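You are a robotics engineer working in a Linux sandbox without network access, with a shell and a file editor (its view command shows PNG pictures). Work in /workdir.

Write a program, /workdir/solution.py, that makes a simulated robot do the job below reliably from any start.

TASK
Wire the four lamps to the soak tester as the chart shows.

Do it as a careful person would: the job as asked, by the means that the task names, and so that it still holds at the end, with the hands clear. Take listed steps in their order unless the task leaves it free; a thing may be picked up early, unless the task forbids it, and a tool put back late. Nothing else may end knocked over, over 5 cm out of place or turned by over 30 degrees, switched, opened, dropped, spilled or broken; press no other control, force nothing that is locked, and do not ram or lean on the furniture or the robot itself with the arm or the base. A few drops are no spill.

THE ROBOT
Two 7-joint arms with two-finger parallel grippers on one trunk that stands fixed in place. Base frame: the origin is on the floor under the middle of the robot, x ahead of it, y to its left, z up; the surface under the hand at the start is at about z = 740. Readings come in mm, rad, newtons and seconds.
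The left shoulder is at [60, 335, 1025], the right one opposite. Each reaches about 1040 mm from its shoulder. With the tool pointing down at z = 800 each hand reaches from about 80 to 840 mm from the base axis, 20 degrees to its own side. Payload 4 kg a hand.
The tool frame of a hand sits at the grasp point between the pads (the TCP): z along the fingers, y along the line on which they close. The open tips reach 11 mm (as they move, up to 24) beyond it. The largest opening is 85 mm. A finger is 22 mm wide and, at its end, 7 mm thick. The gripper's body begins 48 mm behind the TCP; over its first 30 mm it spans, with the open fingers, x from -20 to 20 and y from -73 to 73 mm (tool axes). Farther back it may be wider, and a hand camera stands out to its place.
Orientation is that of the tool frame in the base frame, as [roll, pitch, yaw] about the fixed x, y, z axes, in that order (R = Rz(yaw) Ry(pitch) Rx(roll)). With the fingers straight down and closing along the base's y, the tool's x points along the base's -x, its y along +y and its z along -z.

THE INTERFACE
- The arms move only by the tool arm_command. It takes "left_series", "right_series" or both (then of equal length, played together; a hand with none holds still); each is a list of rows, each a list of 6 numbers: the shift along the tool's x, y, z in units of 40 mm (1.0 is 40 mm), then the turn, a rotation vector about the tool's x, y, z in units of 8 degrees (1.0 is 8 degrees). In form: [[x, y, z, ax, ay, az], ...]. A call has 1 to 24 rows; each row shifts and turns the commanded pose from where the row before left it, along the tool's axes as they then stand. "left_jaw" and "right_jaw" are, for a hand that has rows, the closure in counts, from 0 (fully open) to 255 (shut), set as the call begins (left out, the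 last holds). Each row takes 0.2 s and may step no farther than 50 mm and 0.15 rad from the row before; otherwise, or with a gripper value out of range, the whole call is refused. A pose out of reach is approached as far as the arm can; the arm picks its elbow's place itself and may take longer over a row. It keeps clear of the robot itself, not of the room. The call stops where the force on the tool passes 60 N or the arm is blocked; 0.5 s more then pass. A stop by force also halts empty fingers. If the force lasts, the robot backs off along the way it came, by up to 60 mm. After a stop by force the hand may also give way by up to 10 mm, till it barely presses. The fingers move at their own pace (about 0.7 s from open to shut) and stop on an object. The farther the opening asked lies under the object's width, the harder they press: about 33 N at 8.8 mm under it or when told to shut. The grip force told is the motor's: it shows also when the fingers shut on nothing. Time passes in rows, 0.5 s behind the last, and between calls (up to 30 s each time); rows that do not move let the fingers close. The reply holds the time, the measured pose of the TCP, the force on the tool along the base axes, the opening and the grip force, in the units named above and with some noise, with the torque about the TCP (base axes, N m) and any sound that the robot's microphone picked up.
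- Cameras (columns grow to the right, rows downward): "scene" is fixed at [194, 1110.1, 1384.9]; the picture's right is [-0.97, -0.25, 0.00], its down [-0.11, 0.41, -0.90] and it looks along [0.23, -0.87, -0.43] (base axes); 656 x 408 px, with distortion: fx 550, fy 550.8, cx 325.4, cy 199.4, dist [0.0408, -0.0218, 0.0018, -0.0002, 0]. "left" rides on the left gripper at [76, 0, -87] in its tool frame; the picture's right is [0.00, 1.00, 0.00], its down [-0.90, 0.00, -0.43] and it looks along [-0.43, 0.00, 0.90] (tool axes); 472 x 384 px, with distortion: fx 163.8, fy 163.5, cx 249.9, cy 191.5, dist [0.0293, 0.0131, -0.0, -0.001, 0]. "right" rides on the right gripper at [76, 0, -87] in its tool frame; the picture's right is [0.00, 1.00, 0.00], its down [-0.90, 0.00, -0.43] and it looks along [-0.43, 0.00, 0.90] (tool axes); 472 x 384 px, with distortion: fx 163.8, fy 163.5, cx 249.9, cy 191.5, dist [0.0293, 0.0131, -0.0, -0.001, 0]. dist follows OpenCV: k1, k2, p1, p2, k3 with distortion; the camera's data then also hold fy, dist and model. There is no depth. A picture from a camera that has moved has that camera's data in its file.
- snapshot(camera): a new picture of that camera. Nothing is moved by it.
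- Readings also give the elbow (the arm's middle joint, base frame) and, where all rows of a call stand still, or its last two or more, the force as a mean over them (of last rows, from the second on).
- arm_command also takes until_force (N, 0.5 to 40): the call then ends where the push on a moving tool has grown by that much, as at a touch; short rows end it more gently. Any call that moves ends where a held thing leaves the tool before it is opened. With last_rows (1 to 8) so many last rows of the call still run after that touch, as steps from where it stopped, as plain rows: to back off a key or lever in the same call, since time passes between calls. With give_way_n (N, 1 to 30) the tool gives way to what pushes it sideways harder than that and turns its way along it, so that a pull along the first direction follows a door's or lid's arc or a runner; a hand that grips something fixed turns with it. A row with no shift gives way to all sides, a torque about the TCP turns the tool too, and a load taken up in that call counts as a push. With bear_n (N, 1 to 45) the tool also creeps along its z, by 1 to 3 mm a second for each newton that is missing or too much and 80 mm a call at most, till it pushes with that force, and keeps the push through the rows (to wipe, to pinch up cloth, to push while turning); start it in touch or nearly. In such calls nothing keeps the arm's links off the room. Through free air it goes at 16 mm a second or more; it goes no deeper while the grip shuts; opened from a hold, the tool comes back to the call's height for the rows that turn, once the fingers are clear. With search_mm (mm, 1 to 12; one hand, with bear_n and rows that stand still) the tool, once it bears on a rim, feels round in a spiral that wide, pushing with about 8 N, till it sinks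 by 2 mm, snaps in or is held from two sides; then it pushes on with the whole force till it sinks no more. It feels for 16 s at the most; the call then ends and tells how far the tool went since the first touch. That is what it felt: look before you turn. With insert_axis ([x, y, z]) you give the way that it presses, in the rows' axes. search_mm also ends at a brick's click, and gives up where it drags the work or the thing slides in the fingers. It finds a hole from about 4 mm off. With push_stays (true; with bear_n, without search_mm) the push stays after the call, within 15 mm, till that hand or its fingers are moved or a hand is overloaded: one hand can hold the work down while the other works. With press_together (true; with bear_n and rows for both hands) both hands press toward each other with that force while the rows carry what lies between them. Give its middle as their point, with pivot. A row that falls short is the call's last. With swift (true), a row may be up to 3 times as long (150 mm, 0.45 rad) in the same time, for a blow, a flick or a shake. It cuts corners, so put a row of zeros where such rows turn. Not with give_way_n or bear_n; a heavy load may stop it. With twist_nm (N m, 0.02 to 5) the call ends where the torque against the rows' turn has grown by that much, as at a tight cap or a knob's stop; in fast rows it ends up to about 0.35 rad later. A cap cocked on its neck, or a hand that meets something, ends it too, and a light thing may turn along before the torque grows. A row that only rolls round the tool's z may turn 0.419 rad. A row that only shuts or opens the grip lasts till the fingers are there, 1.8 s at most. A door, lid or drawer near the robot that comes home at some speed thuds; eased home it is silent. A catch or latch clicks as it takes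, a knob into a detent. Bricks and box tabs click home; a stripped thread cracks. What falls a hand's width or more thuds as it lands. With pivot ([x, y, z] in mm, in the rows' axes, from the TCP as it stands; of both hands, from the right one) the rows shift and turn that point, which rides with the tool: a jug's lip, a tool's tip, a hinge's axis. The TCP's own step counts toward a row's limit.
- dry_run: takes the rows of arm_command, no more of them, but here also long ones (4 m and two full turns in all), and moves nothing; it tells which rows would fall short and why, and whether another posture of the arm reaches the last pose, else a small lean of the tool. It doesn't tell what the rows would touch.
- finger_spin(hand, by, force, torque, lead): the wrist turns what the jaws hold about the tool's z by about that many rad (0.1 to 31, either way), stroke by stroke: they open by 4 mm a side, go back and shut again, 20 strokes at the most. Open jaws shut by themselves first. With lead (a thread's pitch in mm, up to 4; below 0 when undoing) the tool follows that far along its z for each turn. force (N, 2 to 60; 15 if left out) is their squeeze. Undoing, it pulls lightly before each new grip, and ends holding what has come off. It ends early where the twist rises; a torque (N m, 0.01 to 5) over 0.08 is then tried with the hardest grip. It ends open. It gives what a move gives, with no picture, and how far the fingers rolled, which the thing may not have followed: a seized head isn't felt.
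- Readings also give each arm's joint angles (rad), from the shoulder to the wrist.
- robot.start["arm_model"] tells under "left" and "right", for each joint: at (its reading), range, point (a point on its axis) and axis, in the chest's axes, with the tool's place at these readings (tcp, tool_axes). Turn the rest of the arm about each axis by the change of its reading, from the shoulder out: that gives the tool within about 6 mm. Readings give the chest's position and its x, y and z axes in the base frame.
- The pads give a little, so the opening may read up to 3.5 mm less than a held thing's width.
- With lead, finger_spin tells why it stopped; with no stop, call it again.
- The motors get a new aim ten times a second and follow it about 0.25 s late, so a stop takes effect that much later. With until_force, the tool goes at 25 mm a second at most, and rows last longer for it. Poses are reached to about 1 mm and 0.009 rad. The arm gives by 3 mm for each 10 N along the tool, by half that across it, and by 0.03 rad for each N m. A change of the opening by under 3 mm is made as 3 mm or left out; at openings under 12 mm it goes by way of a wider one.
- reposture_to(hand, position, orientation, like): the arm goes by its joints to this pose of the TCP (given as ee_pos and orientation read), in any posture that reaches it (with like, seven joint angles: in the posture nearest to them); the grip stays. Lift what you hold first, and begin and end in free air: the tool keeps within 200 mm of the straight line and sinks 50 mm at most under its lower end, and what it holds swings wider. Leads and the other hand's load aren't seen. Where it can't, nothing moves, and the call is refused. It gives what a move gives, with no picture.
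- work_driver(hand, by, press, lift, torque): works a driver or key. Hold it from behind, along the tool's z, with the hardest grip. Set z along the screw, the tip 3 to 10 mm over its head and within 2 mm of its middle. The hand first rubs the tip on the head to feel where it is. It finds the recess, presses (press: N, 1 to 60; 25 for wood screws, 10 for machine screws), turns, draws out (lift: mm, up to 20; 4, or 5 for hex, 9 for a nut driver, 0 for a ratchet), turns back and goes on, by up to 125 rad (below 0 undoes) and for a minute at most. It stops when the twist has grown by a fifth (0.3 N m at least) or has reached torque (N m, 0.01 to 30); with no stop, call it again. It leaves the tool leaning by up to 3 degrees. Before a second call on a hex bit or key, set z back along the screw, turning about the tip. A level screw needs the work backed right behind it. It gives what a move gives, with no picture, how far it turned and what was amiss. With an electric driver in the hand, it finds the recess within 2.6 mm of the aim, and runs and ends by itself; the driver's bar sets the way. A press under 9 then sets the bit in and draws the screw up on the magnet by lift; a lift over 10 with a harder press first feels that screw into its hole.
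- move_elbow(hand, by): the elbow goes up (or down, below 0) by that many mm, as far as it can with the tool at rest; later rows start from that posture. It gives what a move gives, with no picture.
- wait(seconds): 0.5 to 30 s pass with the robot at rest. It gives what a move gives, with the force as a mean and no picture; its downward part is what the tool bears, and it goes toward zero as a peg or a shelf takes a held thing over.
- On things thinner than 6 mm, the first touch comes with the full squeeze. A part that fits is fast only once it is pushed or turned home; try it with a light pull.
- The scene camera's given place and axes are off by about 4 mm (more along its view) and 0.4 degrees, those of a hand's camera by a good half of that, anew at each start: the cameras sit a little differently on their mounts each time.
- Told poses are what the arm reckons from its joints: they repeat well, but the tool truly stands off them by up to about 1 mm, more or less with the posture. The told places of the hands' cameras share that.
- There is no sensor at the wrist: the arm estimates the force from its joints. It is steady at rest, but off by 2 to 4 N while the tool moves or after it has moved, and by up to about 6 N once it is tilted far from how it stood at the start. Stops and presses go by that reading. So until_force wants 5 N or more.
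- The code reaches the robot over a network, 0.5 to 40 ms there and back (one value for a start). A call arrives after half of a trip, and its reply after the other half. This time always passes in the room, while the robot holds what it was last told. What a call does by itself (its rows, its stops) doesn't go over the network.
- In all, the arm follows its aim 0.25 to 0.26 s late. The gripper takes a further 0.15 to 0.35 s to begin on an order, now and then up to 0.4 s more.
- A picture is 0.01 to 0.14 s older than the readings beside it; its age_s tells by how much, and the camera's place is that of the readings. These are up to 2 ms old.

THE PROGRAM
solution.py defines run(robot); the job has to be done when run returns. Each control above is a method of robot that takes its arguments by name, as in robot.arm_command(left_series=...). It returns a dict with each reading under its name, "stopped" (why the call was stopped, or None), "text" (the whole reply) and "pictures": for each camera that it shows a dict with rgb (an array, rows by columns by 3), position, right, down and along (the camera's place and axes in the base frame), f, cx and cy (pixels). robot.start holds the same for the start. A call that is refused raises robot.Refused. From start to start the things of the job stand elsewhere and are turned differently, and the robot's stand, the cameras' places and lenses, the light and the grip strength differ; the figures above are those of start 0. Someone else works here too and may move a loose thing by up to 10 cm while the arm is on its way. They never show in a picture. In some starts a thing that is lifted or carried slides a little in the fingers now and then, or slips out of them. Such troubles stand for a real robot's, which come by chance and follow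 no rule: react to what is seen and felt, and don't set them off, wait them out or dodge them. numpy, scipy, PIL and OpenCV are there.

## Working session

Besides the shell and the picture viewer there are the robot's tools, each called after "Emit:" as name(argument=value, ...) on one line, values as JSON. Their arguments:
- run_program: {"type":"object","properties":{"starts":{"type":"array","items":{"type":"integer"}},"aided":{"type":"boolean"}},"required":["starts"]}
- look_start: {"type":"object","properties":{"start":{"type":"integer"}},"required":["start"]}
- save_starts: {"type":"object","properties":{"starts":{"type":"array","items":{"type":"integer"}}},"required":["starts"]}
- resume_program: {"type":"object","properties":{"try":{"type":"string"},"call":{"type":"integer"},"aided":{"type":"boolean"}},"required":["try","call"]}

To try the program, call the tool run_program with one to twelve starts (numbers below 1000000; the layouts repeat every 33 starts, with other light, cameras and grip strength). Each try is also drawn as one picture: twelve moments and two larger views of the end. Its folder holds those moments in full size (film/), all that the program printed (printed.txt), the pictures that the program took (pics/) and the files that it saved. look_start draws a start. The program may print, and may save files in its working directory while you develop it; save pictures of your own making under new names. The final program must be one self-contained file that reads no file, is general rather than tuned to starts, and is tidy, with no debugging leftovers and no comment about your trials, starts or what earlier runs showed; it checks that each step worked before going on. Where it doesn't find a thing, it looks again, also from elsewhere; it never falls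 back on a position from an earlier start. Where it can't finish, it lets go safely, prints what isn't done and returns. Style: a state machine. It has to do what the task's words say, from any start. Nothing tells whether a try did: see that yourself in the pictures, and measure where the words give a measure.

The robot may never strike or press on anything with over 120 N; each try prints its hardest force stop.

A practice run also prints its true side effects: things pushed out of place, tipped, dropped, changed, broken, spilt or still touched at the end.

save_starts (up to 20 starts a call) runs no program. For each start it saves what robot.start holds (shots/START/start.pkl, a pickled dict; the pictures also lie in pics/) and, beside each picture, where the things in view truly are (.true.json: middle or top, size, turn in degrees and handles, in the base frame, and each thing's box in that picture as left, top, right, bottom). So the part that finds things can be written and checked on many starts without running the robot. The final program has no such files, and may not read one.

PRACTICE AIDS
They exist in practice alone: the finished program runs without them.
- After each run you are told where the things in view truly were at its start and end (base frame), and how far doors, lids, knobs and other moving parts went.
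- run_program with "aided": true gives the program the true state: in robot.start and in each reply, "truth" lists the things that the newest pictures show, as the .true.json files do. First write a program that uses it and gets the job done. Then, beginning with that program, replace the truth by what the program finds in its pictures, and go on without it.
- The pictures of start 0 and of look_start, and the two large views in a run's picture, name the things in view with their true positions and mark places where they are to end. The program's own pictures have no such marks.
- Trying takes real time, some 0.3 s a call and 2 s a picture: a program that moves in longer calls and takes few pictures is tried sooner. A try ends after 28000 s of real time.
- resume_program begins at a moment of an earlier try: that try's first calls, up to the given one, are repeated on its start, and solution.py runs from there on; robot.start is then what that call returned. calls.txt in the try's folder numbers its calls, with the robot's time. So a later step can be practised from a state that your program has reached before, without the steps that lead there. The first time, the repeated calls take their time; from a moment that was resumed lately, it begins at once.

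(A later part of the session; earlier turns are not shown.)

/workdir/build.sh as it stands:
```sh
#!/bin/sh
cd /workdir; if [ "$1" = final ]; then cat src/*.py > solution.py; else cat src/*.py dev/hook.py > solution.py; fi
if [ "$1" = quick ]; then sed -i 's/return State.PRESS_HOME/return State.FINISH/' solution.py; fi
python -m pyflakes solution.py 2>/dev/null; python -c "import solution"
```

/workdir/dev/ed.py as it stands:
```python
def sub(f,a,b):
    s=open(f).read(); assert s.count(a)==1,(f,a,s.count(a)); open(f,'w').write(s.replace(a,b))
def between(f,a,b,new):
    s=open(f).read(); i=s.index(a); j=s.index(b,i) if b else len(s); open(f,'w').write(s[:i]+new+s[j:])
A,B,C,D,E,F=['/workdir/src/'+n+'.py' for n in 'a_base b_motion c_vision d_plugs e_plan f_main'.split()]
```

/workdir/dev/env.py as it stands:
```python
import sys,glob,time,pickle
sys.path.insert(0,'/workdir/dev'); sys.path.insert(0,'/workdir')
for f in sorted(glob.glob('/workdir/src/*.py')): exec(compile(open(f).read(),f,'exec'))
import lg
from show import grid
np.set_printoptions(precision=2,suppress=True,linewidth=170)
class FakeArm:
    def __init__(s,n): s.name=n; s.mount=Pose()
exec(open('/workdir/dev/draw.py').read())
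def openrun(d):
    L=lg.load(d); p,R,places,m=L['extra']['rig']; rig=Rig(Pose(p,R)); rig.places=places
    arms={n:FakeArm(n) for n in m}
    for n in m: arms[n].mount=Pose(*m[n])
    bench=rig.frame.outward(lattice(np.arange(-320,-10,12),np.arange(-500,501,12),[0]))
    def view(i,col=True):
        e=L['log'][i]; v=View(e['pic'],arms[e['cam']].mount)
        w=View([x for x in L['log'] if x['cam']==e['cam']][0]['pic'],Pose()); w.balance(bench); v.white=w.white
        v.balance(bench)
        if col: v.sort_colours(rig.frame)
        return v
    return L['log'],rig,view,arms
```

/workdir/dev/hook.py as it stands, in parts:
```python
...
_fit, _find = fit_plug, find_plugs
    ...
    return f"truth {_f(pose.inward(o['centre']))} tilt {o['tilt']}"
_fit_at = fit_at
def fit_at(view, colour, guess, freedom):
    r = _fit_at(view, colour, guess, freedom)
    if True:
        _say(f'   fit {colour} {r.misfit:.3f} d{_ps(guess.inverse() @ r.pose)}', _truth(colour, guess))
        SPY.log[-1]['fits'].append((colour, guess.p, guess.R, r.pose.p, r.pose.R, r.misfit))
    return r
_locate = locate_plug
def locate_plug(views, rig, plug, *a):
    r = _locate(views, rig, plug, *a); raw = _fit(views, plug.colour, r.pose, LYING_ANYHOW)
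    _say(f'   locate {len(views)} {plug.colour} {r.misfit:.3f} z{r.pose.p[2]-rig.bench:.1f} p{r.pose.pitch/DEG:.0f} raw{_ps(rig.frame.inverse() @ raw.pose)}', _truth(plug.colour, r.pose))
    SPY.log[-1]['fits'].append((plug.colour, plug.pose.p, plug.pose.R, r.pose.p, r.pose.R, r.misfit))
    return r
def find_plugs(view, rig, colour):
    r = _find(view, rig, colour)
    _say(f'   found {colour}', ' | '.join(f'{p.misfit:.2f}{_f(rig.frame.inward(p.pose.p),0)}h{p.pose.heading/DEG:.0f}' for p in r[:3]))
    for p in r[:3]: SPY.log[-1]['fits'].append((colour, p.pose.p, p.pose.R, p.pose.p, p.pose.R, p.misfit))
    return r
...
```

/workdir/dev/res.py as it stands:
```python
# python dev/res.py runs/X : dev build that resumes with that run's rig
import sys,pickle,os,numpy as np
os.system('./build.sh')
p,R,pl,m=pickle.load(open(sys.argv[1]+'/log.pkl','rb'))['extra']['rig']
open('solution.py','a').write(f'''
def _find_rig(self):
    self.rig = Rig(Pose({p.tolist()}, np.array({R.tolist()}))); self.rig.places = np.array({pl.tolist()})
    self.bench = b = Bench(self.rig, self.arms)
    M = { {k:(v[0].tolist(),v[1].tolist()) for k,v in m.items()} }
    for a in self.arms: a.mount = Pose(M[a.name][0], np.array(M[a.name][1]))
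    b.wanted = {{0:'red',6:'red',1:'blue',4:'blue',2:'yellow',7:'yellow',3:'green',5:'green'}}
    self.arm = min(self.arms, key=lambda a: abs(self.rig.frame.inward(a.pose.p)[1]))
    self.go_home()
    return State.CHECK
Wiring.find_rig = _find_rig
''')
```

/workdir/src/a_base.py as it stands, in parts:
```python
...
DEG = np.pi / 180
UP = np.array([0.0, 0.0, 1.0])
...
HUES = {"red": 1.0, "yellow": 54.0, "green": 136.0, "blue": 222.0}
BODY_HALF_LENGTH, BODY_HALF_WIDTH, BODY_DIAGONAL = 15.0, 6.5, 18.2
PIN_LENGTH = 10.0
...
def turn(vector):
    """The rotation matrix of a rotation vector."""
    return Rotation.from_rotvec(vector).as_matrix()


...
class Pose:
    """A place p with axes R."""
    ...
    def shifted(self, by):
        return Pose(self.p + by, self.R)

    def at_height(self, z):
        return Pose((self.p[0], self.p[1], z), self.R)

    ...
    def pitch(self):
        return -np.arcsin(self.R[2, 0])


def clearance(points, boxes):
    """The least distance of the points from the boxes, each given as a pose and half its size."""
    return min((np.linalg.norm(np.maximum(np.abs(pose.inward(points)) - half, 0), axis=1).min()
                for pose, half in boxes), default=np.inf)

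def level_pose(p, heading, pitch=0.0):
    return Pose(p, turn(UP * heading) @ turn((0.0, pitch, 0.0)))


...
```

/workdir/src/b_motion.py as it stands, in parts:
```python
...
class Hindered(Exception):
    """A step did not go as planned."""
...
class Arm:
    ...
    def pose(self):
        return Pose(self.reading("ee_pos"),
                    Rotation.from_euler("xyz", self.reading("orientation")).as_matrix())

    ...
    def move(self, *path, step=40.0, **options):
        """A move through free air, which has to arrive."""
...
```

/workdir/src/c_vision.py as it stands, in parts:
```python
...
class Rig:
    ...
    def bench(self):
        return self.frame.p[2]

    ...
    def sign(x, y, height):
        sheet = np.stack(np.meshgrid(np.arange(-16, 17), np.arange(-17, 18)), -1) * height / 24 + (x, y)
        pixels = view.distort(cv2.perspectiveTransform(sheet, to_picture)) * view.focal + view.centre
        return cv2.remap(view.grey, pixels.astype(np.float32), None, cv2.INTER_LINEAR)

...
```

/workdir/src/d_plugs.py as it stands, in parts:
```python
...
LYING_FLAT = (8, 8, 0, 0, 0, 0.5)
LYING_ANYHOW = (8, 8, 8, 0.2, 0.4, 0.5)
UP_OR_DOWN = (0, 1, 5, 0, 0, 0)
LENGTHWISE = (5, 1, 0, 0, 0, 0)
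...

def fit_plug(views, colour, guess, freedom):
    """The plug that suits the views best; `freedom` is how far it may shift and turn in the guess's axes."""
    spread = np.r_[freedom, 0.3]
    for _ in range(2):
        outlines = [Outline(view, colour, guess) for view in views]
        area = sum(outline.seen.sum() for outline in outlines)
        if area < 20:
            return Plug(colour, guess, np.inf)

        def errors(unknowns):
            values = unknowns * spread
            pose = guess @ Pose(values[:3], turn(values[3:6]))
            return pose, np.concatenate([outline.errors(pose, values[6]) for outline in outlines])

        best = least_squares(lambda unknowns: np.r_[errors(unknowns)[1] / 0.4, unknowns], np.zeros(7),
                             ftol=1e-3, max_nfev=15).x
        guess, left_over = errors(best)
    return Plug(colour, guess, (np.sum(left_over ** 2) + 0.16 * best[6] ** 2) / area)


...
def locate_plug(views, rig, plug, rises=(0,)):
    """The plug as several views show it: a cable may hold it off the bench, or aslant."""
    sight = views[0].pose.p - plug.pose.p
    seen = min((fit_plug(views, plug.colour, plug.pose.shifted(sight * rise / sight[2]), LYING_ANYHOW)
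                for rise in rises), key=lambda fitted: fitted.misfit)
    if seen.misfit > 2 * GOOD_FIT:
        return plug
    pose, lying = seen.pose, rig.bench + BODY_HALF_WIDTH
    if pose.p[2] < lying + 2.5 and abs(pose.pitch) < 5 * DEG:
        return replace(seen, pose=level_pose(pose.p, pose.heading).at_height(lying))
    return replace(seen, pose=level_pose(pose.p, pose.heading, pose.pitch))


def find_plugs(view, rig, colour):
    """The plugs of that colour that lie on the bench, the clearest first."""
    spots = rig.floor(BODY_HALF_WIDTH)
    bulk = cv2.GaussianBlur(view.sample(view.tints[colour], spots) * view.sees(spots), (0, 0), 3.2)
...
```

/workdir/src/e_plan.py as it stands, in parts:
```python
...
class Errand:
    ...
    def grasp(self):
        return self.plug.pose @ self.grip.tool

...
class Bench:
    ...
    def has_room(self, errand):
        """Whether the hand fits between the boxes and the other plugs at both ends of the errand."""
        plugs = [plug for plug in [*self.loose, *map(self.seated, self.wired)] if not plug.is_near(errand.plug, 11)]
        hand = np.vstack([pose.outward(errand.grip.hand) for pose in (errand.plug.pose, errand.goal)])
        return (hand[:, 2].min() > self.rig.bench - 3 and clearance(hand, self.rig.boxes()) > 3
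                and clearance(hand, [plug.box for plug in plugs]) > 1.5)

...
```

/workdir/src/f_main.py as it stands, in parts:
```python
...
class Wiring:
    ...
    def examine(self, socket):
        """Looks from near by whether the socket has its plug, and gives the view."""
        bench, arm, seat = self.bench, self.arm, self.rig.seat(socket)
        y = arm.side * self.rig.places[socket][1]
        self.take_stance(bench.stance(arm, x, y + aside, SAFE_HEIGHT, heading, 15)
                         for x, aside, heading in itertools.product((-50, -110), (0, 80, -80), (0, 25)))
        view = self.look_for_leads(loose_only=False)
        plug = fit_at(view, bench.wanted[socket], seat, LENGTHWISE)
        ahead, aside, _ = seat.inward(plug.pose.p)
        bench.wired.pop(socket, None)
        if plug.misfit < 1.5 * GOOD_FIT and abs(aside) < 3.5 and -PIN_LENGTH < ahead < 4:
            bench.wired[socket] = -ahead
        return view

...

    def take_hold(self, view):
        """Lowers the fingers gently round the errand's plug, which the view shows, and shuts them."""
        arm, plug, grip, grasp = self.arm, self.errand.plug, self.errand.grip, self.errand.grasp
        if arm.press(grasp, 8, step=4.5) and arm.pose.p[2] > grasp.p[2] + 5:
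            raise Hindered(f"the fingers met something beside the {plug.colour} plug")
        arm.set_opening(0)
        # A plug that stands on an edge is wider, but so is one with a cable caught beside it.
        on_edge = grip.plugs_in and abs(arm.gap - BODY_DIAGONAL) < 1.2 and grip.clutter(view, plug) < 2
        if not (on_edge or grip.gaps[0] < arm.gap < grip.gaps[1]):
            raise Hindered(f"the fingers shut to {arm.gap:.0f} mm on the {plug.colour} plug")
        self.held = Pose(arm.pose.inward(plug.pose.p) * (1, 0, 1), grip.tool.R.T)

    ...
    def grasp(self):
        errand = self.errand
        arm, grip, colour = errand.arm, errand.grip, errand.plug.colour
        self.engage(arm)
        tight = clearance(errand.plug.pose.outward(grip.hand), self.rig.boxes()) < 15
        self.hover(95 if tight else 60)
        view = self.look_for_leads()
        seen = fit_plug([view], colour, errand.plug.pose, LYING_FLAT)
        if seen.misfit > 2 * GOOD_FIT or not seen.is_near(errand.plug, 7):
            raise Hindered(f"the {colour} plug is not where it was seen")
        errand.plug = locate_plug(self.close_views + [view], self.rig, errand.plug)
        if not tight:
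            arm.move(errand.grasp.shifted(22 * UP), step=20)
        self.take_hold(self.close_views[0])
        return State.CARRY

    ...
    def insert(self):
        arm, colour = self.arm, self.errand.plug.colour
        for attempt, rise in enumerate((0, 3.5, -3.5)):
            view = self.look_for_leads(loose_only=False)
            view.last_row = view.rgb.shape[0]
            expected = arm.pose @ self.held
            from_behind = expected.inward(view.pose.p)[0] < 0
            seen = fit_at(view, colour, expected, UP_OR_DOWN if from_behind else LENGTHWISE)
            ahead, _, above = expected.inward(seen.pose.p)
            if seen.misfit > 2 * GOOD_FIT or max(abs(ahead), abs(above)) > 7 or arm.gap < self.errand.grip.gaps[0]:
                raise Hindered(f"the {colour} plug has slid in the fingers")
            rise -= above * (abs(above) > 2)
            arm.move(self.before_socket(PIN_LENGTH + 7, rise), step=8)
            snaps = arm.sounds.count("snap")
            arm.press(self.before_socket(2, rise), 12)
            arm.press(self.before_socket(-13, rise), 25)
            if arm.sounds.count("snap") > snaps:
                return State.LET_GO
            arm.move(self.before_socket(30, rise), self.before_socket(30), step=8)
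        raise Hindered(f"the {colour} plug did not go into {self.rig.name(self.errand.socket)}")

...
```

```bash
cd /workdir && cat > /tmp/e.py <<'EOF'
exec(open('dev/ed.py').read())
between(D,'def fit_at(','def locate_plug(views','')
sub(F,'plug = fit_at(view, bench.wanted[socket], seat, LENGTHWISE)','plug = fit_plug([view], bench.wanted[socket], seat, LENGTHWISE)')
sub(F,'seen = fit_at(view, colour, expected, UP_OR_DOWN','seen = fit_plug([view], colour, expected, UP_OR_DOWN')
sub(F,'''    def take_hold(self, view):
        """Lowers the fingers gently round the errand's plug, which the view shows, and shuts them."""''','''    def take_hold(self):
        """Lowers the fingers gently round the errand's plug, and shuts them."""''')
between(F,"        # A plug that stands on an edge is wider",'''            raise Hindered(f"the fingers shut to''','''        if not grip.gaps[0] < arm.gap < grip.gaps[1]:
''')
sub(A,'BODY_HALF_LENGTH, BODY_HALF_WIDTH, BODY_DIAGONAL = 15.0, 6.5, 18.2','BODY_HALF_LENGTH, BODY_HALF_WIDTH = 15.0, 6.5')
for a in ('view','self.close_views[0]','above'): sub(F,f'self.take_hold({a})','self.take_hold()')
between(D,'''    pose, lying = seen.pose''','''def find_plugs''','''    pose, lying = seen.pose, rig.bench + BODY_HALF_WIDTH
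    # The fingers square up a plug that is rolled a little; one that stands on an edge is met half way.
    roll = np.sign(pose.roll) * 22 * DEG * (abs(pose.roll) > 22 * DEG)
    if pose.p[2] < lying + 2.5 and abs(pose.pitch) < 5 * DEG and not roll:
        return replace(seen, pose=level_pose(pose.p, pose.heading).at_height(lying))
    return replace(seen, pose=Pose(pose.p, Rotation.from_euler("xyz", (roll, pose.pitch, pose.heading)).as_matrix()))


''')
sub(A,'''        return -np.arcsin(self.R[2, 0])
''','''        return -np.arcsin(self.R[2, 0])

    @property
    def roll(self):
        return np.arctan2(self.R[2, 1], self.R[2, 2])
''')
sub(A,'''def level_pose(p, heading, pitch=0.0):
    return Pose(p, turn(UP * heading) @ turn((0.0, pitch, 0.0)))''','''def level_pose(p, heading):
    return Pose(p, turn(UP * heading))''')
sub(F,'arm.move(errand.grasp.shifted(22 * UP), step=20)','arm.move(errand.grasp.shifted(22 * errand.plug.pose.R[:, 2]), step=20)')
sub('dev/hook.py','''_fit_at = fit_at
def fit_at(view, colour, guess, freedom):
    r = _fit_at(view, colour, guess, freedom)
    if True:''','''def fit_plug(views, colour, guess, freedom):
    r = _fit(views, colour, guess, freedom)
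    if freedom is not LYING_FLAT and freedom is not LYING_ANYHOW:''')
EOF
python /tmp/e.py; grep -n "level_pose(" src/*.py | grep pitch; python dev/res.py runs/021_start25
```

```text
(no output)
```

Emit:
resume_program(try="021_start25", call=306, aided=true)

```text
start 25: the program ran to its end; ended at 835 s after 204 calls; force stops 0; side effects: none; picture: runs/025_start25/film.png
truly, at the start (base frame, mm): red lead middle [436.0, 282.0, 742.0]; red plug middle [421.0, 124.0, 746.0], turned -111.0 degrees; red plug middle [471.0, 128.0, 746.0], turned -163.0 degrees; blue lead middle [521.0, -84.0, 744.0]; blue plug middle [462.0, 60.0, 746.0], turned 101.0 degrees; blue plug middle [510.0, 71.0, 746.0], turned 115.0 degrees; yellow lead middle [527.0, 336.0, 742.0]; yellow plug middle [528.0, 178.0, 746.0], turned -145.0 degrees; yellow plug middle [578.0, 186.0, 746.0], turned -11.0 degrees; green lead middle [466.0, -189.0, 742.0]; green plug middle [495.0, -33.0, 746.0], turned 67.0 degrees; green plug middle [542.0, -50.0, 746.0], turned -49.0 degrees
truly, at the end (base frame, mm): red lead middle [524.0, 17.0, 756.0]; red plug middle [662.0, -125.0, 782.0], turned 178.0 degrees; red plug middle [662.0, 155.0, 782.0], turned 117.0 degrees; blue lead middle [560.0, 255.0, 758.0]; blue plug middle [662.0, 105.0, 782.0], turned -155.0 degrees; blue plug middle [662.0, 410.0, 782.0], turned 15.0 degrees; yellow lead middle [527.0, -96.0, 757.0]; yellow plug middle [662.0, -250.0, 782.0], turned 176.0 degrees; yellow plug middle [662.0, 55.0, 782.0], turned -174.0 degrees; green lead middle [564.0, 146.0, 776.0]; green plug middle [662.0, 285.0, 782.0], turned -90.0 degrees; green plug middle [662.0, 5.0, 782.0], turned 21.0 degrees
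wired 8 rounds 12 t 835.2
```

```bash
cd /workdir && python dev/sm.py runs/025_start25; awk '/^GRASP green/{f=1} f{print} /^SURVEY/{if(f)exit}' runs/025_start25/log.txt | cut -c1-190
```

```text
== runs/025_start25

g>N R0 (-170,4,5)->(-105,-0,4) #32/p11
g>N R0 (-103,-2,-8)->(-195,120,31) #53/p15
g>5 L0 (-193,118,32) #71/p19 :snap
r>6 R0 (-256,44,-83) #97/p25 :snap !! wired 8 rounds 12 t 835.2
GRASP green None right grip 0 k [-170.1 4.1 10.3][22.0 -0.4 5.0] -> [-105.0 -0.0 6.5][0.0 0.0 3.5]
  #28 t571 l 7  p[-184.7 69.6 270.7] F[1 -0 1] g23.2 
  #29 t574 l 13  p[-275.5 510.0 260.3] F[0 0 2] g23.2 
  #30 t578 r 14  p[-184.8 -69.6 269.2] F[0 -1 -1] g22.7 
  #31 t580 r 7 t_jaw=186 p[-177.4 -4.3 88.6] F[0 -0 -2] g22.7 
  #32 pic 11 right
   locate 3 green 0.018 z10.0 p0 raw[-170.1 3.9 10.0][36.7 0.4 4.8] truth [0.3 -1.7 -0.2] tilt 90
  #33 t582 r 4  p[-176.5 -12.1 49.2] F[2 -2 -1] g23.2 
  #34 t583 r 5 force=8 p[-177.5 -4.3 30.8] F[2 -0 2] g23.2 stopped in row 5 (right hand): the force on the tool changed by as much as was asked; the commanded pose now l
  #35 t584 r 1 t_jaw=255 p[-177.6 -4.3 30.9] F[2 -2 2] g13.1 
CARRY
LAY_DOWN
  #36 t588 r 13  p[-112.7 -1.0 55.9] F[-1 -0 -3] g13.1 
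  #37 t590 r 10 force=8 p[-112.4 -1.2 30.8] F[2 0 2] g13.1 stopped in row 10 (right hand): the force on the tool changed by as much as was asked; the commanded pose now 
  #38 t591 r 1 t_jaw=186 p[-112.4 -1.2 30.8] F[2 0 2] g23.2 
SURVEY
```

```bash
cd /workdir && cat > /tmp/e.py <<'EOF'
exec(open('dev/ed.py').read())
sub(F,'''        errand.plug = locate_plug(self.close_views + [view], self.rig, errand.plug)
''','''        seen = locate_plug(self.close_views + [view], self.rig, errand.plug)
        if self.bench.has_room(replace(errand, plug=seen)):
            errand.plug = seen
''')
EOF
python /tmp/e.py; ./build.sh
```

```text
(no output)
```

Emit:
run_program(starts=[44,45,47,48,50,51,53,55,57,61,62,64], aided=true)

```text
start 44: the program ran to its end; ended at 763 s after 443 calls; force stops 0; side effects: none; picture: runs/026_start44/film.png
truly, at the start (base frame, mm): red lead middle [369.0, 236.0, 741.0]; red plug middle [445.0, 96.0, 746.0], turned -149.0 degrees; red plug middle [484.0, 126.0, 746.0], turned -147.0 degrees; blue lead middle [552.0, -284.0, 742.0]; blue plug middle [583.0, -128.0, 746.0], turned -127.0 degrees; blue plug middle [630.0, -146.0, 746.0], turned -162.0 degrees; yellow lead middle [545.0, 138.0, 742.0]; yellow plug middle [509.0, -16.0, 746.0], turned -158.0 degrees; yellow plug middle [559.0, -20.0, 746.0], turned -24.0 degrees; green lead middle [400.0, -412.0, 742.0]; green plug middle [423.0, -255.0, 746.0], turned -56.0 degrees; green plug middle [470.0, -269.0, 746.0], turned -32.0 degrees
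truly, at the end (base frame, mm): red lead middle [529.0, -108.0, 775.0]; red plug middle [662.0, -275.0, 782.0], turned -90.0 degrees; red plug middle [662.0, 5.0, 782.0], turned -155.0 degrees; blue lead middle [527.0, 106.0, 756.0]; blue plug middle [662.0, 260.0, 782.0], turned -9.0 degrees; blue plug middle [662.0, -45.0, 782.0], turned -19.0 degrees; yellow lead middle [533.0, -229.0, 762.0]; yellow plug middle [662.0, -400.0, 782.0], turned 90.0 degrees; yellow plug middle [662.0, -95.0, 782.0], turned -15.0 degrees; green lead middle [527.0, -33.0, 762.0]; green plug middle [662.0, 135.0, 782.0], turned 1.0 degrees; green plug middle [662.0, -145.0, 782.0], turned 23.0 degrees
wired 8 rounds 20 t 763.1

start 45: the program ran to its end; ended at 633 s after 405 calls; force stops 0; side effects: none; picture: runs/026_start45/film.png
truly, at the start (base frame, mm): red lead middle [369.0, 181.0, 742.0]; red plug middle [424.0, 32.0, 746.0], turned -154.0 degrees; red plug middle [468.0, 57.0, 746.0], turned -153.0 degrees; blue lead middle [597.0, -259.0, 742.0]; blue plug middle [602.0, -103.0, 746.0], turned -132.0 degrees; blue plug middle [645.0, -108.0, 746.0], turned 93.0 degrees; yellow lead middle [481.0, 339.0, 742.0]; yellow plug middle [547.0, 195.0, 746.0], turned -121.0 degrees; yellow plug middle [589.0, 223.0, 746.0], turned 14.0 degrees; green lead middle [516.0, -214.0, 742.0]; green plug middle [490.0, -52.0, 746.0], turned 58.0 degrees; green plug middle [538.0, -64.0, 746.0], turned -104.0 degrees
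truly, at the end (base frame, mm): red lead middle [523.0, -32.0, 757.0]; red plug middle [662.0, -175.0, 782.0], turned 62.0 degrees; red plug middle [662.0, 105.0, 782.0], turned -100.0 degrees; blue lead middle [531.0, 211.0, 758.0]; blue plug middle [662.0, 55.0, 782.0], turned 12.0 degrees; blue plug middle [662.0, 360.0, 782.0], turned 112.0 degrees; yellow lead middle [527.0, -144.0, 756.0]; yellow plug middle [662.0, -300.0, 782.0], turned 112.0 degrees; yellow plug middle [662.0, 5.0, 782.0], turned -18.0 degrees; green lead middle [523.0, 92.0, 758.0]; green plug middle [662.0, 235.0, 782.0], turned 63.0 degrees; green plug middle [662.0, -45.0, 782.0], turned -29.0 degrees
wired 8 rounds 20 t 633.1

start 47: the program ran to its end; ended at 547 s after 359 calls; force stops 0; side effects: none; picture: runs/026_start47/film.png
truly, at the start (base frame, mm): red lead middle [393.0, 130.0, 742.0]; red plug middle [428.0, -25.0, 746.0], turned -92.0 degrees; red plug middle [475.0, -7.0, 746.0], turned -145.0 degrees; blue lead middle [517.0, -264.0, 742.0]; blue plug middle [495.0, -106.0, 746.0], turned -108.0 degrees; blue plug middle [545.0, -108.0, 746.0], turned -143.0 degrees; yellow lead middle [409.0, 254.0, 742.0]; yellow plug middle [481.0, 113.0, 746.0], turned -118.0 degrees; yellow plug middle [521.0, 143.0, 746.0], turned 16.0 degrees; green lead middle [432.0, -333.0, 742.0]; green plug middle [388.0, -180.0, 746.0], turned -31.0 degrees; green plug middle [437.0, -174.0, 746.0], turned -8.0 degrees
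truly, at the end (base frame, mm): red lead middle [473.0, -75.0, 756.0]; red plug middle [612.0, -225.0, 782.0], turned -169.0 degrees; red plug middle [612.0, 55.0, 782.0], turned 21.0 degrees; blue lead middle [477.0, 154.0, 757.0]; blue plug middle [612.0, 310.0, 782.0], turned 12.0 degrees; blue plug middle [612.0, 5.0, 782.0], turned -8.0 degrees; yellow lead middle [492.0, -159.0, 757.0]; yellow plug middle [612.0, -350.0, 781.0], turned -111.0 degrees; yellow plug middle [612.0, -45.0, 782.0], turned 173.0 degrees; green lead middle [511.0, 29.0, 763.0]; green plug middle [612.0, -95.0, 782.0], turned 22.0 degrees; green plug middle [612.0, 185.0, 782.0], turned -21.0 degrees
wired 8 rounds 18 t 546.5

start 48: the program ran to its end; ended at 859 s after 515 calls; force stops 0; side effects: none; picture: runs/026_start48/film.png
truly, at the start (base frame, mm): red lead middle [465.0, 238.0, 742.0]; red plug middle [494.0, 82.0, 746.0], turned -95.0 degrees; red plug middle [541.0, 98.0, 746.0], turned -147.0 degrees; blue lead middle [554.0, -143.0, 742.0]; blue plug middle [490.0, 2.0, 746.0], turned -92.0 degrees; blue plug middle [538.0, 15.0, 746.0], turned -127.0 degrees; yellow lead middle [579.0, 371.0, 742.0]; yellow plug middle [514.0, 226.0, 746.0], turned -169.0 degrees; yellow plug middle [562.0, 213.0, 746.0], turned -35.0 degrees; green lead middle [467.0, -211.0, 742.0]; green plug middle [388.0, -73.0, 746.0], turned -17.0 degrees; green plug middle [435.0, -56.0, 746.0], turned 6.0 degrees
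truly, at the end (base frame, mm): red lead middle [523.0, 15.0, 754.0]; red plug middle [661.0, -125.0, 781.0], turned 175.0 degrees; red plug middle [662.0, 155.0, 782.0], turned 121.0 degrees; blue lead middle [558.0, 257.0, 760.0]; blue plug middle [662.0, 410.0, 782.0], turned -163.0 degrees; blue plug middle [662.0, 105.0, 782.0], turned 8.0 degrees; yellow lead middle [574.0, -132.0, 769.0]; yellow plug middle [662.0, 55.0, 782.0], turned 150.0 degrees; yellow plug middle [662.0, -250.0, 782.0], turned 128.0 degrees; green lead middle [555.0, 150.0, 764.0]; green plug middle [662.0, 5.0, 782.0], turned -26.0 degrees; green plug middle [662.0, 285.0, 782.0], turned 64.0 degrees
wired 8 rounds 23 t 859.4

start 50: the program ran to its end; ended at 750 s after 475 calls; force stops 0; side effects: none; picture: runs/026_start50/film.png
truly, at the start (base frame, mm): red lead middle [310.0, 300.0, 739.0]; red plug middle [387.0, 162.0, 746.0], turned -140.0 degrees; red plug middle [426.0, 193.0, 746.0], turned -146.0 degrees; blue lead middle [545.0, -339.0, 742.0]; blue plug middle [472.0, -198.0, 746.0], turned -88.0 degrees; blue plug middle [519.0, -183.0, 746.0], turned -124.0 degrees; yellow lead middle [488.0, 192.0, 742.0]; yellow plug middle [467.0, 32.0, 746.0], turned 103.0 degrees; yellow plug middle [516.0, 42.0, 746.0], turned 95.0 degrees; green lead middle [426.0, -262.0, 742.0]; green plug middle [337.0, -131.0, 746.0], turned -13.0 degrees; green plug middle [382.0, -110.0, 746.0], turned 11.0 degrees
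truly, at the end (base frame, mm): red lead middle [473.0, -81.0, 757.0]; red plug middle [612.0, -225.0, 782.0], turned -160.0 degrees; red plug middle [612.0, 55.0, 782.0], turned -158.0 degrees; blue lead middle [485.0, 162.0, 764.0]; blue plug middle [612.0, 5.0, 782.0], turned -15.0 degrees; blue plug middle [612.0, 310.0, 782.0], turned 90.0 degrees; yellow lead middle [510.0, -141.0, 762.0]; yellow plug middle [612.0, -350.0, 782.0], turned 173.0 degrees; yellow plug middle [612.0, -45.0, 782.0], turned -179.0 degrees; green lead middle [498.0, -3.0, 760.0]; green plug middle [612.0, 185.0, 782.0], turned -1.0 degrees; green plug middle [612.0, -95.0, 782.0], turned 140.0 degrees
wired 8 rounds 26 t 749.7

start 51: the program ran to its end; ended at 654 s after 403 calls; force stops 0; side effects: soak red lead a on the floor; soak red lead b on the floor; picture: runs/026_start51/film.png
truly, at the start (base frame, mm): red lead middle [467.0, 289.0, 742.0]; red plug middle [392.0, 149.0, 746.0], turned 68.0 degrees; red plug middle [439.0, 133.0, 746.0], turned -175.0 degrees; blue lead middle [589.0, -171.0, 742.0]; blue plug middle [535.0, -22.0, 746.0], turned -95.0 degrees; blue plug middle [584.0, -13.0, 746.0], turned -131.0 degrees; yellow lead middle [549.0, 269.0, 744.0]; yellow plug middle [558.0, 116.0, 746.0], turned 9.0 degrees; yellow plug middle [608.0, 116.0, 746.0], turned 28.0 degrees; green lead middle [456.0, -282.0, 742.0]; green plug middle [436.0, -125.0, 746.0], turned -40.0 degrees; green plug middle [486.0, -126.0, 746.0], turned -17.0 degrees
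truly, at the end (base frame, mm): blue lead middle [528.0, 206.0, 755.0]; blue plug middle [662.0, 360.0, 782.0], turned 57.0 degrees; blue plug middle [662.0, 55.0, 781.0], turned 19.0 degrees; yellow lead middle [535.0, -149.0, 763.0]; yellow plug middle [661.0, 5.0, 781.0], turned -174.0 degrees; yellow plug middle [662.0, -300.0, 782.0], turned -85.0 degrees; green lead middle [524.0, 94.0, 754.0]; green plug middle [661.0, 235.0, 781.0], turned 2.0 degrees; green plug middle [662.0, -45.0, 782.0], turned 36.0 degrees
wired 6 rounds 22 t 653.9

start 53: the program ran to its end; ended at 489 s after 323 calls; force stops 0; side effects: none; picture: runs/026_start53/film.png
truly, at the start (base frame, mm): red lead middle [310.0, 228.0, 741.0]; red plug middle [334.0, 71.0, 746.0], turned -167.0 degrees; red plug middle [382.0, 86.0, 746.0], turned -166.0 degrees; blue lead middle [490.0, -169.0, 742.0]; blue plug middle [493.0, -10.0, 746.0], turned -116.0 degrees; blue plug middle [542.0, -19.0, 746.0], turned -152.0 degrees; yellow lead middle [420.0, 226.0, 742.0]; yellow plug middle [450.0, 70.0, 746.0], turned -134.0 degrees; yellow plug middle [497.0, 87.0, 746.0], turned 0.0 degrees; green lead middle [311.0, -284.0, 740.0]; green plug middle [372.0, -138.0, 746.0], turned -32.0 degrees; green plug middle [415.0, -164.0, 746.0], turned -27.0 degrees
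truly, at the end (base frame, mm): red lead middle [474.0, -83.0, 756.0]; red plug middle [612.0, -225.0, 782.0], turned -36.0 degrees; red plug middle [612.0, 55.0, 782.0], turned -43.0 degrees; blue lead middle [477.0, 154.0, 757.0]; blue plug middle [612.0, 310.0, 782.0], turned 139.0 degrees; blue plug middle [612.0, 5.0, 782.0], turned 64.0 degrees; yellow lead middle [478.0, -195.0, 755.0]; yellow plug middle [612.0, -350.0, 782.0], turned 161.0 degrees; yellow plug middle [612.0, -45.0, 782.0], turned -116.0 degrees; green lead middle [473.0, 43.0, 758.0]; green plug middle [612.0, 185.0, 782.0], turned 139.0 degrees; green plug middle [612.0, -95.0, 782.0], turned 102.0 degrees
wired 8 rounds 17 t 489.3

start 55: the program ran to its end; ended at 620 s after 378 calls; force stops 0; side effects: none; picture: runs/026_start55/film.png
truly, at the start (base frame, mm): red lead middle [445.0, 365.0, 742.0]; red plug middle [347.0, 240.0, 746.0], turned -143.0 degrees; red plug middle [390.0, 216.0, 746.0], turned 164.0 degrees; blue lead middle [516.0, -243.0, 742.0]; blue plug middle [446.0, -101.0, 746.0], turned 148.0 degrees; blue plug middle [494.0, -86.0, 746.0], turned -125.0 degrees; yellow lead middle [572.0, 354.0, 743.0]; yellow plug middle [516.0, 210.0, 746.0], turned -78.0 degrees; yellow plug middle [565.0, 197.0, 746.0], turned -105.0 degrees; green lead middle [462.0, -113.0, 743.0]; green plug middle [398.0, 33.0, 746.0], turned -163.0 degrees; green plug middle [447.0, 45.0, 746.0], turned -132.0 degrees
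truly, at the end (base frame, mm): red lead middle [472.0, -34.0, 759.0]; red plug middle [612.0, -175.0, 782.0], turned -122.0 degrees; red plug middle [612.0, 105.0, 782.0], turned 26.0 degrees; blue lead middle [491.0, 172.0, 757.0]; blue plug middle [612.0, 360.0, 782.0], turned 28.0 degrees; blue plug middle [612.0, 55.0, 782.0], turned -3.0 degrees; yellow lead middle [500.0, -100.0, 766.0]; yellow plug middle [611.0, -300.0, 781.0], turned 157.0 degrees; yellow plug middle [612.0, 5.0, 782.0], turned -174.0 degrees; green lead middle [501.0, 70.0, 771.0]; green plug middle [612.0, 235.0, 782.0], turned 47.0 degrees; green plug middle [612.0, -45.0, 782.0], turned -81.0 degrees
wired 8 rounds 20 t 620.3

start 57: the program ran to its end; ended at 678 s after 432 calls; force stops 0; side effects: none; picture: runs/026_start57/film.png
truly, at the start (base frame, mm): red lead middle [337.0, 111.0, 742.0]; red plug middle [315.0, -47.0, 746.0], turned -113.0 degrees; red plug middle [365.0, -46.0, 746.0], turned -166.0 degrees; blue lead middle [497.0, -283.0, 742.0]; blue plug middle [442.0, -144.0, 746.0], turned 146.0 degrees; blue plug middle [487.0, -121.0, 746.0], turned 117.0 degrees; yellow lead middle [494.0, 240.0, 742.0]; yellow plug middle [438.0, 102.0, 746.0], turned 39.0 degrees; yellow plug middle [482.0, 78.0, 746.0], turned 61.0 degrees; green lead middle [277.0, -360.0, 742.0]; green plug middle [323.0, -208.0, 746.0], turned -23.0 degrees; green plug middle [368.0, -229.0, 746.0], turned -22.0 degrees
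truly, at the end (base frame, mm): red lead middle [444.0, -134.0, 764.0]; red plug middle [562.0, 5.0, 782.0], turned -64.0 degrees; red plug middle [561.0, -275.0, 781.0], turned -176.0 degrees; blue lead middle [433.0, 88.0, 774.0]; blue plug middle [562.0, 260.0, 782.0], turned 83.0 degrees; blue plug middle [562.0, -45.0, 782.0], turned 30.0 degrees; yellow lead middle [427.0, -245.0, 759.0]; yellow plug middle [562.0, -400.0, 782.0], turned -90.0 degrees; yellow plug middle [562.0, -95.0, 782.0], turned -36.0 degrees; green lead middle [422.0, -1.0, 762.0]; green plug middle [562.0, 135.0, 782.0], turned -178.0 degrees; green plug middle [562.0, -145.0, 782.0], turned -49.0 degrees
wired 8 rounds 20 t 678.1

start 61: the program ran to its end; ended at 564 s after 357 calls; force stops 0; side effects: none; picture: runs/026_start61/film.png
truly, at the start (base frame, mm): red lead middle [431.0, 238.0, 742.0]; red plug middle [401.0, 94.0, 746.0], turned 42.0 degrees; red plug middle [448.0, 76.0, 746.0], turned 90.0 degrees; blue lead middle [494.0, -220.0, 742.0]; blue plug middle [428.0, -75.0, 746.0], turned -91.0 degrees; blue plug middle [477.0, -62.0, 746.0], turned -127.0 degrees; yellow lead middle [506.0, 409.0, 742.0]; yellow plug middle [471.0, 255.0, 746.0], turned -158.0 degrees; yellow plug middle [521.0, 251.0, 746.0], turned -24.0 degrees; green lead middle [303.0, -272.0, 742.0]; green plug middle [333.0, -116.0, 746.0], turned -58.0 degrees; green plug middle [380.0, -133.0, 746.0], turned -34.0 degrees
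truly, at the end (base frame, mm): red lead middle [424.0, 5.0, 756.0]; red plug middle [562.0, -125.0, 782.0], turned 76.0 degrees; red plug middle [562.0, 155.0, 782.0], turned 100.0 degrees; blue lead middle [428.0, 255.0, 755.0]; blue plug middle [562.0, 410.0, 782.0], turned -24.0 degrees; blue plug middle [562.0, 105.0, 782.0], turned -147.0 degrees; yellow lead middle [428.0, -98.0, 759.0]; yellow plug middle [562.0, 55.0, 782.0], turned -121.0 degrees; yellow plug middle [562.0, -250.0, 782.0], turned -13.0 degrees; green lead middle [424.0, 142.0, 755.0]; green plug middle [562.0, 285.0, 781.0], turned -2.0 degrees; green plug middle [562.0, 5.0, 782.0], turned 60.0 degrees
wired 8 rounds 18 t 564.1

start 62: the program ran to its end; ended at 649 s after 399 calls; force stops 0; side effects: none; picture: runs/026_start62/film.png
truly, at the start (base frame, mm): red lead middle [494.0, 24.0, 742.0]; red plug middle [521.0, -132.0, 746.0], turned -95.0 degrees; red plug middle [568.0, -116.0, 746.0], turned -148.0 degrees; blue lead middle [638.0, -392.0, 743.0]; blue plug middle [592.0, -254.0, 746.0], turned -89.0 degrees; blue plug middle [637.0, -231.0, 746.0], turned -63.0 degrees; yellow lead middle [516.0, 182.0, 742.0]; yellow plug middle [573.0, 34.0, 746.0], turned -124.0 degrees; yellow plug middle [616.0, 59.0, 746.0], turned 10.0 degrees; green lead middle [501.0, -343.0, 742.0]; green plug middle [406.0, -215.0, 746.0], turned -11.0 degrees; green plug middle [450.0, -192.0, 746.0], turned 13.0 degrees
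truly, at the end (base frame, mm): red lead middle [528.0, -194.0, 756.0]; red plug middle [662.0, -325.0, 782.0], turned -17.0 degrees; red plug middle [662.0, -45.0, 782.0], turned -148.0 degrees; blue lead middle [588.0, -3.0, 773.0]; blue plug middle [662.0, -95.0, 782.0], turned -61.0 degrees; blue plug middle [662.0, 210.0, 782.0], turned -117.0 degrees; yellow lead middle [581.0, -247.0, 776.0]; yellow plug middle [662.0, -450.0, 782.0], turned -72.0 degrees; yellow plug middle [662.0, -145.0, 782.0], turned -139.0 degrees; green lead middle [524.0, -65.0, 755.0]; green plug middle [662.0, 85.0, 782.0], turned -85.0 degrees; green plug middle [662.0, -195.0, 782.0], turned 61.0 degrees
wired 8 rounds 20 t 649.1

start 64: the program ran to its end; ended at 708 s after 455 calls; force stops 0; side effects: none; picture: runs/026_start64/film.png
truly, at the start (base frame, mm): red lead middle [431.0, 359.0, 742.0]; red plug middle [392.0, 205.0, 746.0], turned -119.0 degrees; red plug middle [442.0, 201.0, 746.0], turned -172.0 degrees; blue lead middle [441.0, -177.0, 742.0]; blue plug middle [496.0, -29.0, 746.0], turned -136.0 degrees; blue plug middle [540.0, -53.0, 746.0], turned -171.0 degrees; yellow lead middle [572.0, 197.0, 742.0]; yellow plug middle [512.0, 64.0, 746.0], turned 20.0 degrees; yellow plug middle [553.0, 35.0, 746.0], turned 59.0 degrees; green lead middle [308.0, -129.0, 741.0]; green plug middle [338.0, 27.0, 746.0], turned -27.0 degrees; green plug middle [385.0, 10.0, 746.0], turned -15.0 degrees
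truly, at the end (base frame, mm): red lead middle [476.0, -13.0, 756.0]; red plug middle [612.0, -175.0, 782.0], turned -169.0 degrees; red plug middle [612.0, 105.0, 782.0], turned 156.0 degrees; blue lead middle [476.0, 205.0, 758.0]; blue plug middle [612.0, 360.0, 782.0], turned -13.0 degrees; blue plug middle [611.0, 55.0, 781.0], turned 11.0 degrees; yellow lead middle [503.0, -144.0, 754.0]; yellow plug middle [611.0, 5.0, 781.0], turned -176.0 degrees; yellow plug middle [612.0, -300.0, 782.0], turned -161.0 degrees; green lead middle [489.0, 96.0, 765.0]; green plug middle [612.0, -45.0, 782.0], turned -8.0 degrees; green plug middle [612.0, 235.0, 782.0], turned -178.0 degrees
wired 8 rounds 21 t 708.0
```

```bash
cd /workdir && python dev/sm.py runs/026_start* 
```

```text
== runs/026_start44

b>1 R11 (-48,-74,70) #34/p12 :snap
DRAW_OUT blue p19 DRA:pop :snap
r>0 L12 (-198,181,-51) #101/p28 :snap
g>3 R9 (-207,-198,73) #132/p36 :snap
SHAKE_OUT yellow p43
DRAW_OUT red p47 DRA:pop :snap
y>2 L0 (-152,151,64) #214/p54 :snap
b>4 L0 (-138,429,86) #236/p60 :snap
r>6 R0 (-257,-190,-130) #262/p66 :snap
g>N R3 (-304,-161,121)->(-255,30,107) #293/p72
g>5 L0 (-256,31,104) #312/p76 :snap
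y>7 R9 (-307,144,114) #338/p82 :snap !! wired 8 rounds 20 t 763.1
== runs/026_start45

b>N R7 (-75,-133,94)->(-105,0,96) #34/p12
b>1 L0 (-101,-2,88) #52/p16 :snap
DRAW_OUT blue p23 DRA:pop :snap
y>N L8 (-86,193,-57)->(-135,0,-71) #105/p30
y>2 R3 (-138,3,-81) #124/p34 :snap
DRAW_OUT yellow p41 DRA:pop :snap
g>3 L0 (-136,-94,93) #180/p48 :snap
r>0 R0 (-210,27,-54) #205/p54 :snap
b>4 L0 (-104,371,65) #230/p60 :snap
g>5 L3 (-187,-79,80) #252/p66 :snap
y>7 R3 (-220,-322,-74) #278/p72 :snap
r>6 R0 (-251,1,-60) #301/p78 :snap !! wired 8 rounds 20 t 633.1
== runs/026_start47

b>1 L0 (-81,-88,88) #37/p12 :snap
y>2 R0 (-105,162,-54) #61/p18 :snap
r>0 R0 (-153,12,-61) #83/p24 :snap
g>3 L0 (-238,-160,97) #108/p30 :snap !! INSPECT: there is no way to take
DRAW_OUT blue p40 DRA:pop :snap
g>5 L3 (-187,-153,105) #173/p49 :snap
r>6 R3 (-200,-7,-67) #203/p57 :snap
b>4 L0 (-184,376,87) #229/p63 :snap
y>7 R3 (-216,-10,-95) #255/p69 :snap !! wired 8 rounds 18 t 546.5
== runs/026_start48

r>0 R1 (-135,18,-71) #34/p12 :snap
b>1 R9 (-137,-65,104) #56/p18 :snap
y>2 L10 (-162,147,-105) #83/p24 :snap
DRAW_OUT red p30 DRA:pop :snap
DRAW_OUT yellow p37 DRA:pop :snap
DRAW_OUT blue p44 DRA:pop :snap
g>3 R9 (-288,-153,108) #201/p51 :snap
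DRAW_OUT green p57 DRA:pop :snap
r>6 R3 (-127,-256,-49) #259/p64 T[-1.8 0.5 3.1]97 :snap
DRAW_OUT blue p70 DRA:pop :snap
b>N R0 (-165,-273,-92)->(-135,120,-4) #316/p77
b>4 L0 (-118,132,62) #335/p81 :snap
g>N R0 (-205,-287,-81)->(-195,60,0) #366/p88
g>5 L0 (-190,70,55) #385/p92 :snap
y>7 R9 (-264,-202,152) #410/p98 :snap !! wired 8 rounds 23 t 859.4
== runs/026_start50

y>2 R0 (-111,62,-79) #34/p12 :snap
b>1 L3 (-108,-162,108) #59/p18 !! CARRY: out of reach !! SURVEY: out of reach
b>1 L3 (-155,-178,109) #83/p22 :snap
DRAW_OUT blue p29 DRA:pop :snap
r>0 R0 (-201,213,-52) #145/p39 :snap
SHAKE_OUT green p46 !! SHAKE_OUT: there is no way to take the green lead !! INSPECT: is not where it was seen
SHAKE_OUT green p55 !! SHAKE_OUT: there is no way to take the green lead
SHAKE_OUT green p59 !! SHAKE_OUT: there is no way to take the green lead !! INSPECT: is not where it was seen
y>7 R0 (-185,31,-74) #225/p70 :snap !! INSPECT: is not where it was seen+
g>N R8 (-194,-150,114)->(-195,-30,109) #280/p86
g>3 L3 (-195,-31,109) #299/p90 :snap
b>4 L0 (-160,329,84) #321/p96 :snap
g>5 L3 (-214,-161,101) #344/p102 :snap
r>6 R0 (-304,101,-126) #371/p108 :snap !! wired 8 rounds 26 t 749.7
== runs/026_start51

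b>1 L0 (-93,-43,101) #37/p12 :snap
y>2 R3 (-118,86,-77) #61/p18 :snap
DRAW_OUT yellow p25 DRA:pop :snap
g>3 L4 (-190,-156,89) #123/p35 :snap
SHAKE_OUT red p42 !! SHAKE_OUT: there is no way to take the red lead
SHAKE_OUT red p46 !! SHAKE_OUT: there is no way to take the red lead
SHAKE_OUT red p50 !! SHAKE_OUT: there is no way to take the red lead !! INSPECT: there is no way to take
y>N R8 (-133,-198,-103)->(-195,-210,-113) #195/p61
b>4 L0 (-183,-3,92) #219/p68 :snap !! INSPECT: is not where it was seen+
y>7 R0 (-202,-214,-118) #273/p85 :snap !! INSPECT: is not where it was seen
g>5 L0 (-254,-145,99) #311/p96 :snap !! INSPECT: is not where it was seen
SHAKE_OUT red p107 SUR:thud SUR:thud
SHAKE_OUT red p112 !! SHAKE_OUT: there is no way to take the red lead
SHAKE_OUT red p116 !! SHAKE_OUT: there is no way to take the red lead
SHAKE_OUT red p120 !! SHAKE_OUT: there is no way to take the red lead
SHAKE_OUT red p124 !! SHAKE_OUT: there is no way to take the red lead !! Not done: the red lead is not home in port A. !! Not done: the red lead is not home in lamp 3. !! wired 6 rounds 22 t 653.9
== runs/026_start53

b>1 L3 (-86,2,80) #37/p12 :snap
y>2 R0 (-130,108,-71) #62/p18 :snap
g>3 L0 (-213,-143,58) #87/p24 :snap
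r>0 R0 (-246,107,-72) #113/p30 :snap
b>4 L0 (-141,36,50) #138/p36 :snap
g>5 L0 (-256,-114,48) #161/p42 :snap !! INSPECT: there is no way to take
y>7 R3 (-230,176,-114) #195/p51 :snap
r>6 R0 (-301,84,-107) #219/p57 :snap !! wired 8 rounds 17 t 489.3
== runs/026_start55

y>N R6 (-62,166,-105)->(-105,0,-105) #34/p12
y>N R8 (-103,0,-105)->(-105,-60,-103) #48/p16
y>N R8 (-104,-60,-102)->(-255,-150,-116) #63/p20
b>1 L3 (-133,-115,107) #81/p24 :snap
g>3 L0 (-180,16,105) #103/p30 :snap
r>0 R3 (-236,184,-118) #130/p37 :snap
y>2 R0 (-249,-158,-146) #157/p45 :snap
b>4 L0 (-185,-130,92) #183/p51 :snap
g>N L8 (-236,17,76)->(-195,240,77) #206/p57
g>5 L12 (-195,240,78) #223/p61 :snap
y>7 R0 (-267,111,170) #251/p67 :snap
r>6 R3 (-282,208,-119) #274/p73 :snap !! wired 8 rounds 20 t 620.3
== runs/026_start57

b>1 L3 (-91,-50,118) #38/p12 :snap
DRAW_OUT blue p19 DRA:pop :snap
y>2 R0 (-94,147,-119) #94/p26 :snap
DRAW_OUT blue p33 DRA:pop :snap
g>3 L0 (-209,-159,65) #154/p42 :snap !! INSPECT: there is no way to take
r>0 R0 (-262,24,-80) #198/p56 :snap
DRAW_OUT yellow p63 DRA:pop :snap
b>4 L3 (-159,225,74) #254/p70 :snap
y>7 R0 (-214,-319,-96) #279/p76 :snap
r>6 R0 (-250,3,-134) #302/p82 T[-0.9 0.7 -0.1]95 :snap
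g>5 L3 (-257,-134,57) #328/p88 :snap !! wired 8 rounds 20 t 678.1
== runs/026_start61

b>1 L0 (-100,-141,106) #38/p12 :snap
y>N R8 (-59,172,-91)->(-225,120,-112) #62/p18
r>0 R0 (-130,-3,-111) #77/p22 :snap
y>2 L12 (-108,149,-72) #102/p28 :snap
g>3 L0 (-196,-212,70) #124/p34 :snap
r>6 R0 (-176,14,-113) #149/p40 :snap
DRAW_OUT yellow p47 DRA:pop :snap
y>7 R0 (-144,-382,-84) #203/p54 :snap
b>4 L3 (-286,-100,144) #229/p60 :snap
g>5 L3 (-317,-160,133) #253/p66 :snap !! wired 8 rounds 18 t 564.1
== runs/026_start62

y>N L8 (-61,180,-60)->(-255,0,-87) #37/p12
b>1 R12 (-85,-133,117) #55/p16 :snap
DRAW_OUT blue p22 DRA:pop :snap
r>0 L9 (-108,5,-70) #111/p29 :snap
g>3 R9 (-228,-72,113) #138/p35 :snap
y>N R6 (-247,29,-108)->(-225,-30,-102) #161/p41
y>2 R3 (-226,-28,-98) #176/p45 :snap
y>N L0 (-79,146,-3)->(-135,30,-31) #206/p53
r>6 R0 (-126,-58,-52) #224/p57 :snap
y>7 R0 (-119,20,-47) #246/p63 :snap
b>4 L0 (-161,128,124) #272/p69 :snap
g>5 L3 (-271,-94,117) #295/p75 :snap !! wired 8 rounds 20 t 649.1
== runs/026_start64

b>1 L0 (-88,-83,61) #37/p12 T[-0.2 -0.3 -0.2]96 :snap
DRAW_OUT blue p19 DRA:pop T[1.5 0.5 -1.5]97 T[1.1 -0.1 -1.9]97 :snap
y>2 L12 (-115,34,-126) #100/p27 :snap
DRAW_OUT yellow p34 DRA:pop :snap
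r>0 R0 (-181,144,-88) #158/p41 :snap
g>3 L0 (-289,-2,70) #183/p47 :snap
DRAW_OUT green p54 DRA:pop :snap
y>7 R3 (-125,-245,-93) #238/p61 :snap !! INSPECT: is not where it was seen
DRAW_OUT blue p70 DRA:pop :snap
g>5 L0 (-185,166,76) #300/p77 :snap
b>4 L0 (-176,357,75) #324/p83 :snap
r>6 R0 (-286,188,-120) #350/p89 :snap !! wired 8 rounds 21 t 708.0
```

```bash
cd /workdir && cat dev/ov.py | head -30; python dev/ov.py runs/026_start51 2.8 3 9 15 21 28 38 42 78 99 103 107 108 109; awk '/^SHAKE_OUT red p107/{f=1} f{print; n++} n>32{exit}' runs/026_start51/log.txt | cut -c1-170
```

```text
# top-down (ortho) views of chosen pictures:  ov.py run scale ncols [tag|idx...]
exec(open('/workdir/dev/env.py').read())
def ortho(v,rig,s,x0=-335,x1=50,yh=470,z=6.5):
    xs=np.arange(x1,x0,-s); ys=np.arange(yh,-yh,-s)
    P=rig.frame.outward(lattice(xs,ys,[z])).reshape(len(xs),len(ys),3)
    return np.ascontiguousarray(v.sample(v.rgb,P).astype(np.uint8)[:,:,::-1])
if __name__=='__main__':
  ims=[]
  for d in sys.argv[1].split(','):
    L,rig,view,arms=openrun(d)
    sel=sys.argv[4:] or ['survey','end']; top=int(__import__('os').environ.get('TOP',999))
    moved=True; LOW=int(__import__('os').environ.get('LOW',0))
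    for i,e in enumerate(L):
        moved=moved or e['tag'].split()[0] in('grasp','insert','read_chart','end','tug')
        if (e['tag'].split()[0] in sel and LOW<=i<top and moved) or str(i) in sel:
            moved=False
            im=ortho(view(i,False),rig,float(sys.argv[2])); cv2.putText(im,f"{d.split('start')[1]}:{i} {L[min(i+1,len(L)-1)]['tag']}",(5,im.shape[0]-8),0,0.5,(255,255,255),1); ims.append(im)
  cv2.imwrite('view/a.png',grid(ims,int(sys.argv[3])))
SHAKE_OUT red p107
   found red 0.16[-197 154 6]h-58
  #345 t573 l 11  p[-121.0 374.2 150.3] F[1 -1 1] g22.8 
  #346 pic 107 left
   found red 0.16[-197 154 6]h-58
  #347 t577 l 15 t_jaw=186 p[-210.7 373.8 63.2] F[-0 -0 -1] g22.8 
  #348 t579 l 9 force=8 p[-210.1 373.9 24.3] F[1 0 6] g22.8 
  #349 t581 l 1 t_jaw=255 p[-210.7 374.0 24.5] F[-0 1 6] g3.1 
  #350 t586 l 24  p[-217.7 162.3 388.4] F[2 -0 1] g3.1 
  #351 t592 l 24  p[-202.3 69.9 242.7] F[0 0 2] g3.1 
  #352 t593 l 5  p[-188.9 0.3 148.3] F[-1 1 0] g3.1 
LAY_DOWN
  #353 t596 l 10  p[-190.0 0.5 51.5] F[0 -1 -0] g3.1 
  #354 t598 l 10 force=8 p[-189.8 0.6 28.4] F[-2 -0 1] g3.1 stopped in row 10 (left hand): the force on the tool changed by as much as was asked; the commanded pose now l
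  #355 t600 l 1 t_jaw=186 p[-189.9 0.7 28.3] F[-2 -0 -1] g23.2 
SURVEY
  #356 t602 l 9  p[-185.0 70.6 269.6] F[0 -0 -1] g23.2 heard: thud
  #357 t604 l reposture_to  p[-185.0 70.3 269.6] F[2 -3 1] g23.2 heard: thud
  #358 t605 l 3  p[-184.9 0.1 269.5] F[-1 -0 1] g23.2 
  #359 pic 108 left
   found red 
  #360 t606 l 5  p[-185.9 -149.6 270.0] F[-0 -1 -1] g23.2 
  #361 pic 109 left
   found red 
  #362 t610 l 12  p[-185.0 280.8 270.8] F[0 -1 -0] g23.2 
  #363 pic 110 left
   found red 
  #364 t612 l 9  p[-110.1 -0.2 269.8] F[-1 2 0] g23.2 
  #365 pic 111 left
   found red 
SHAKE_OUT red p112
   found red 
!! SHAKE_OUT: there is no way to take the red lead
```

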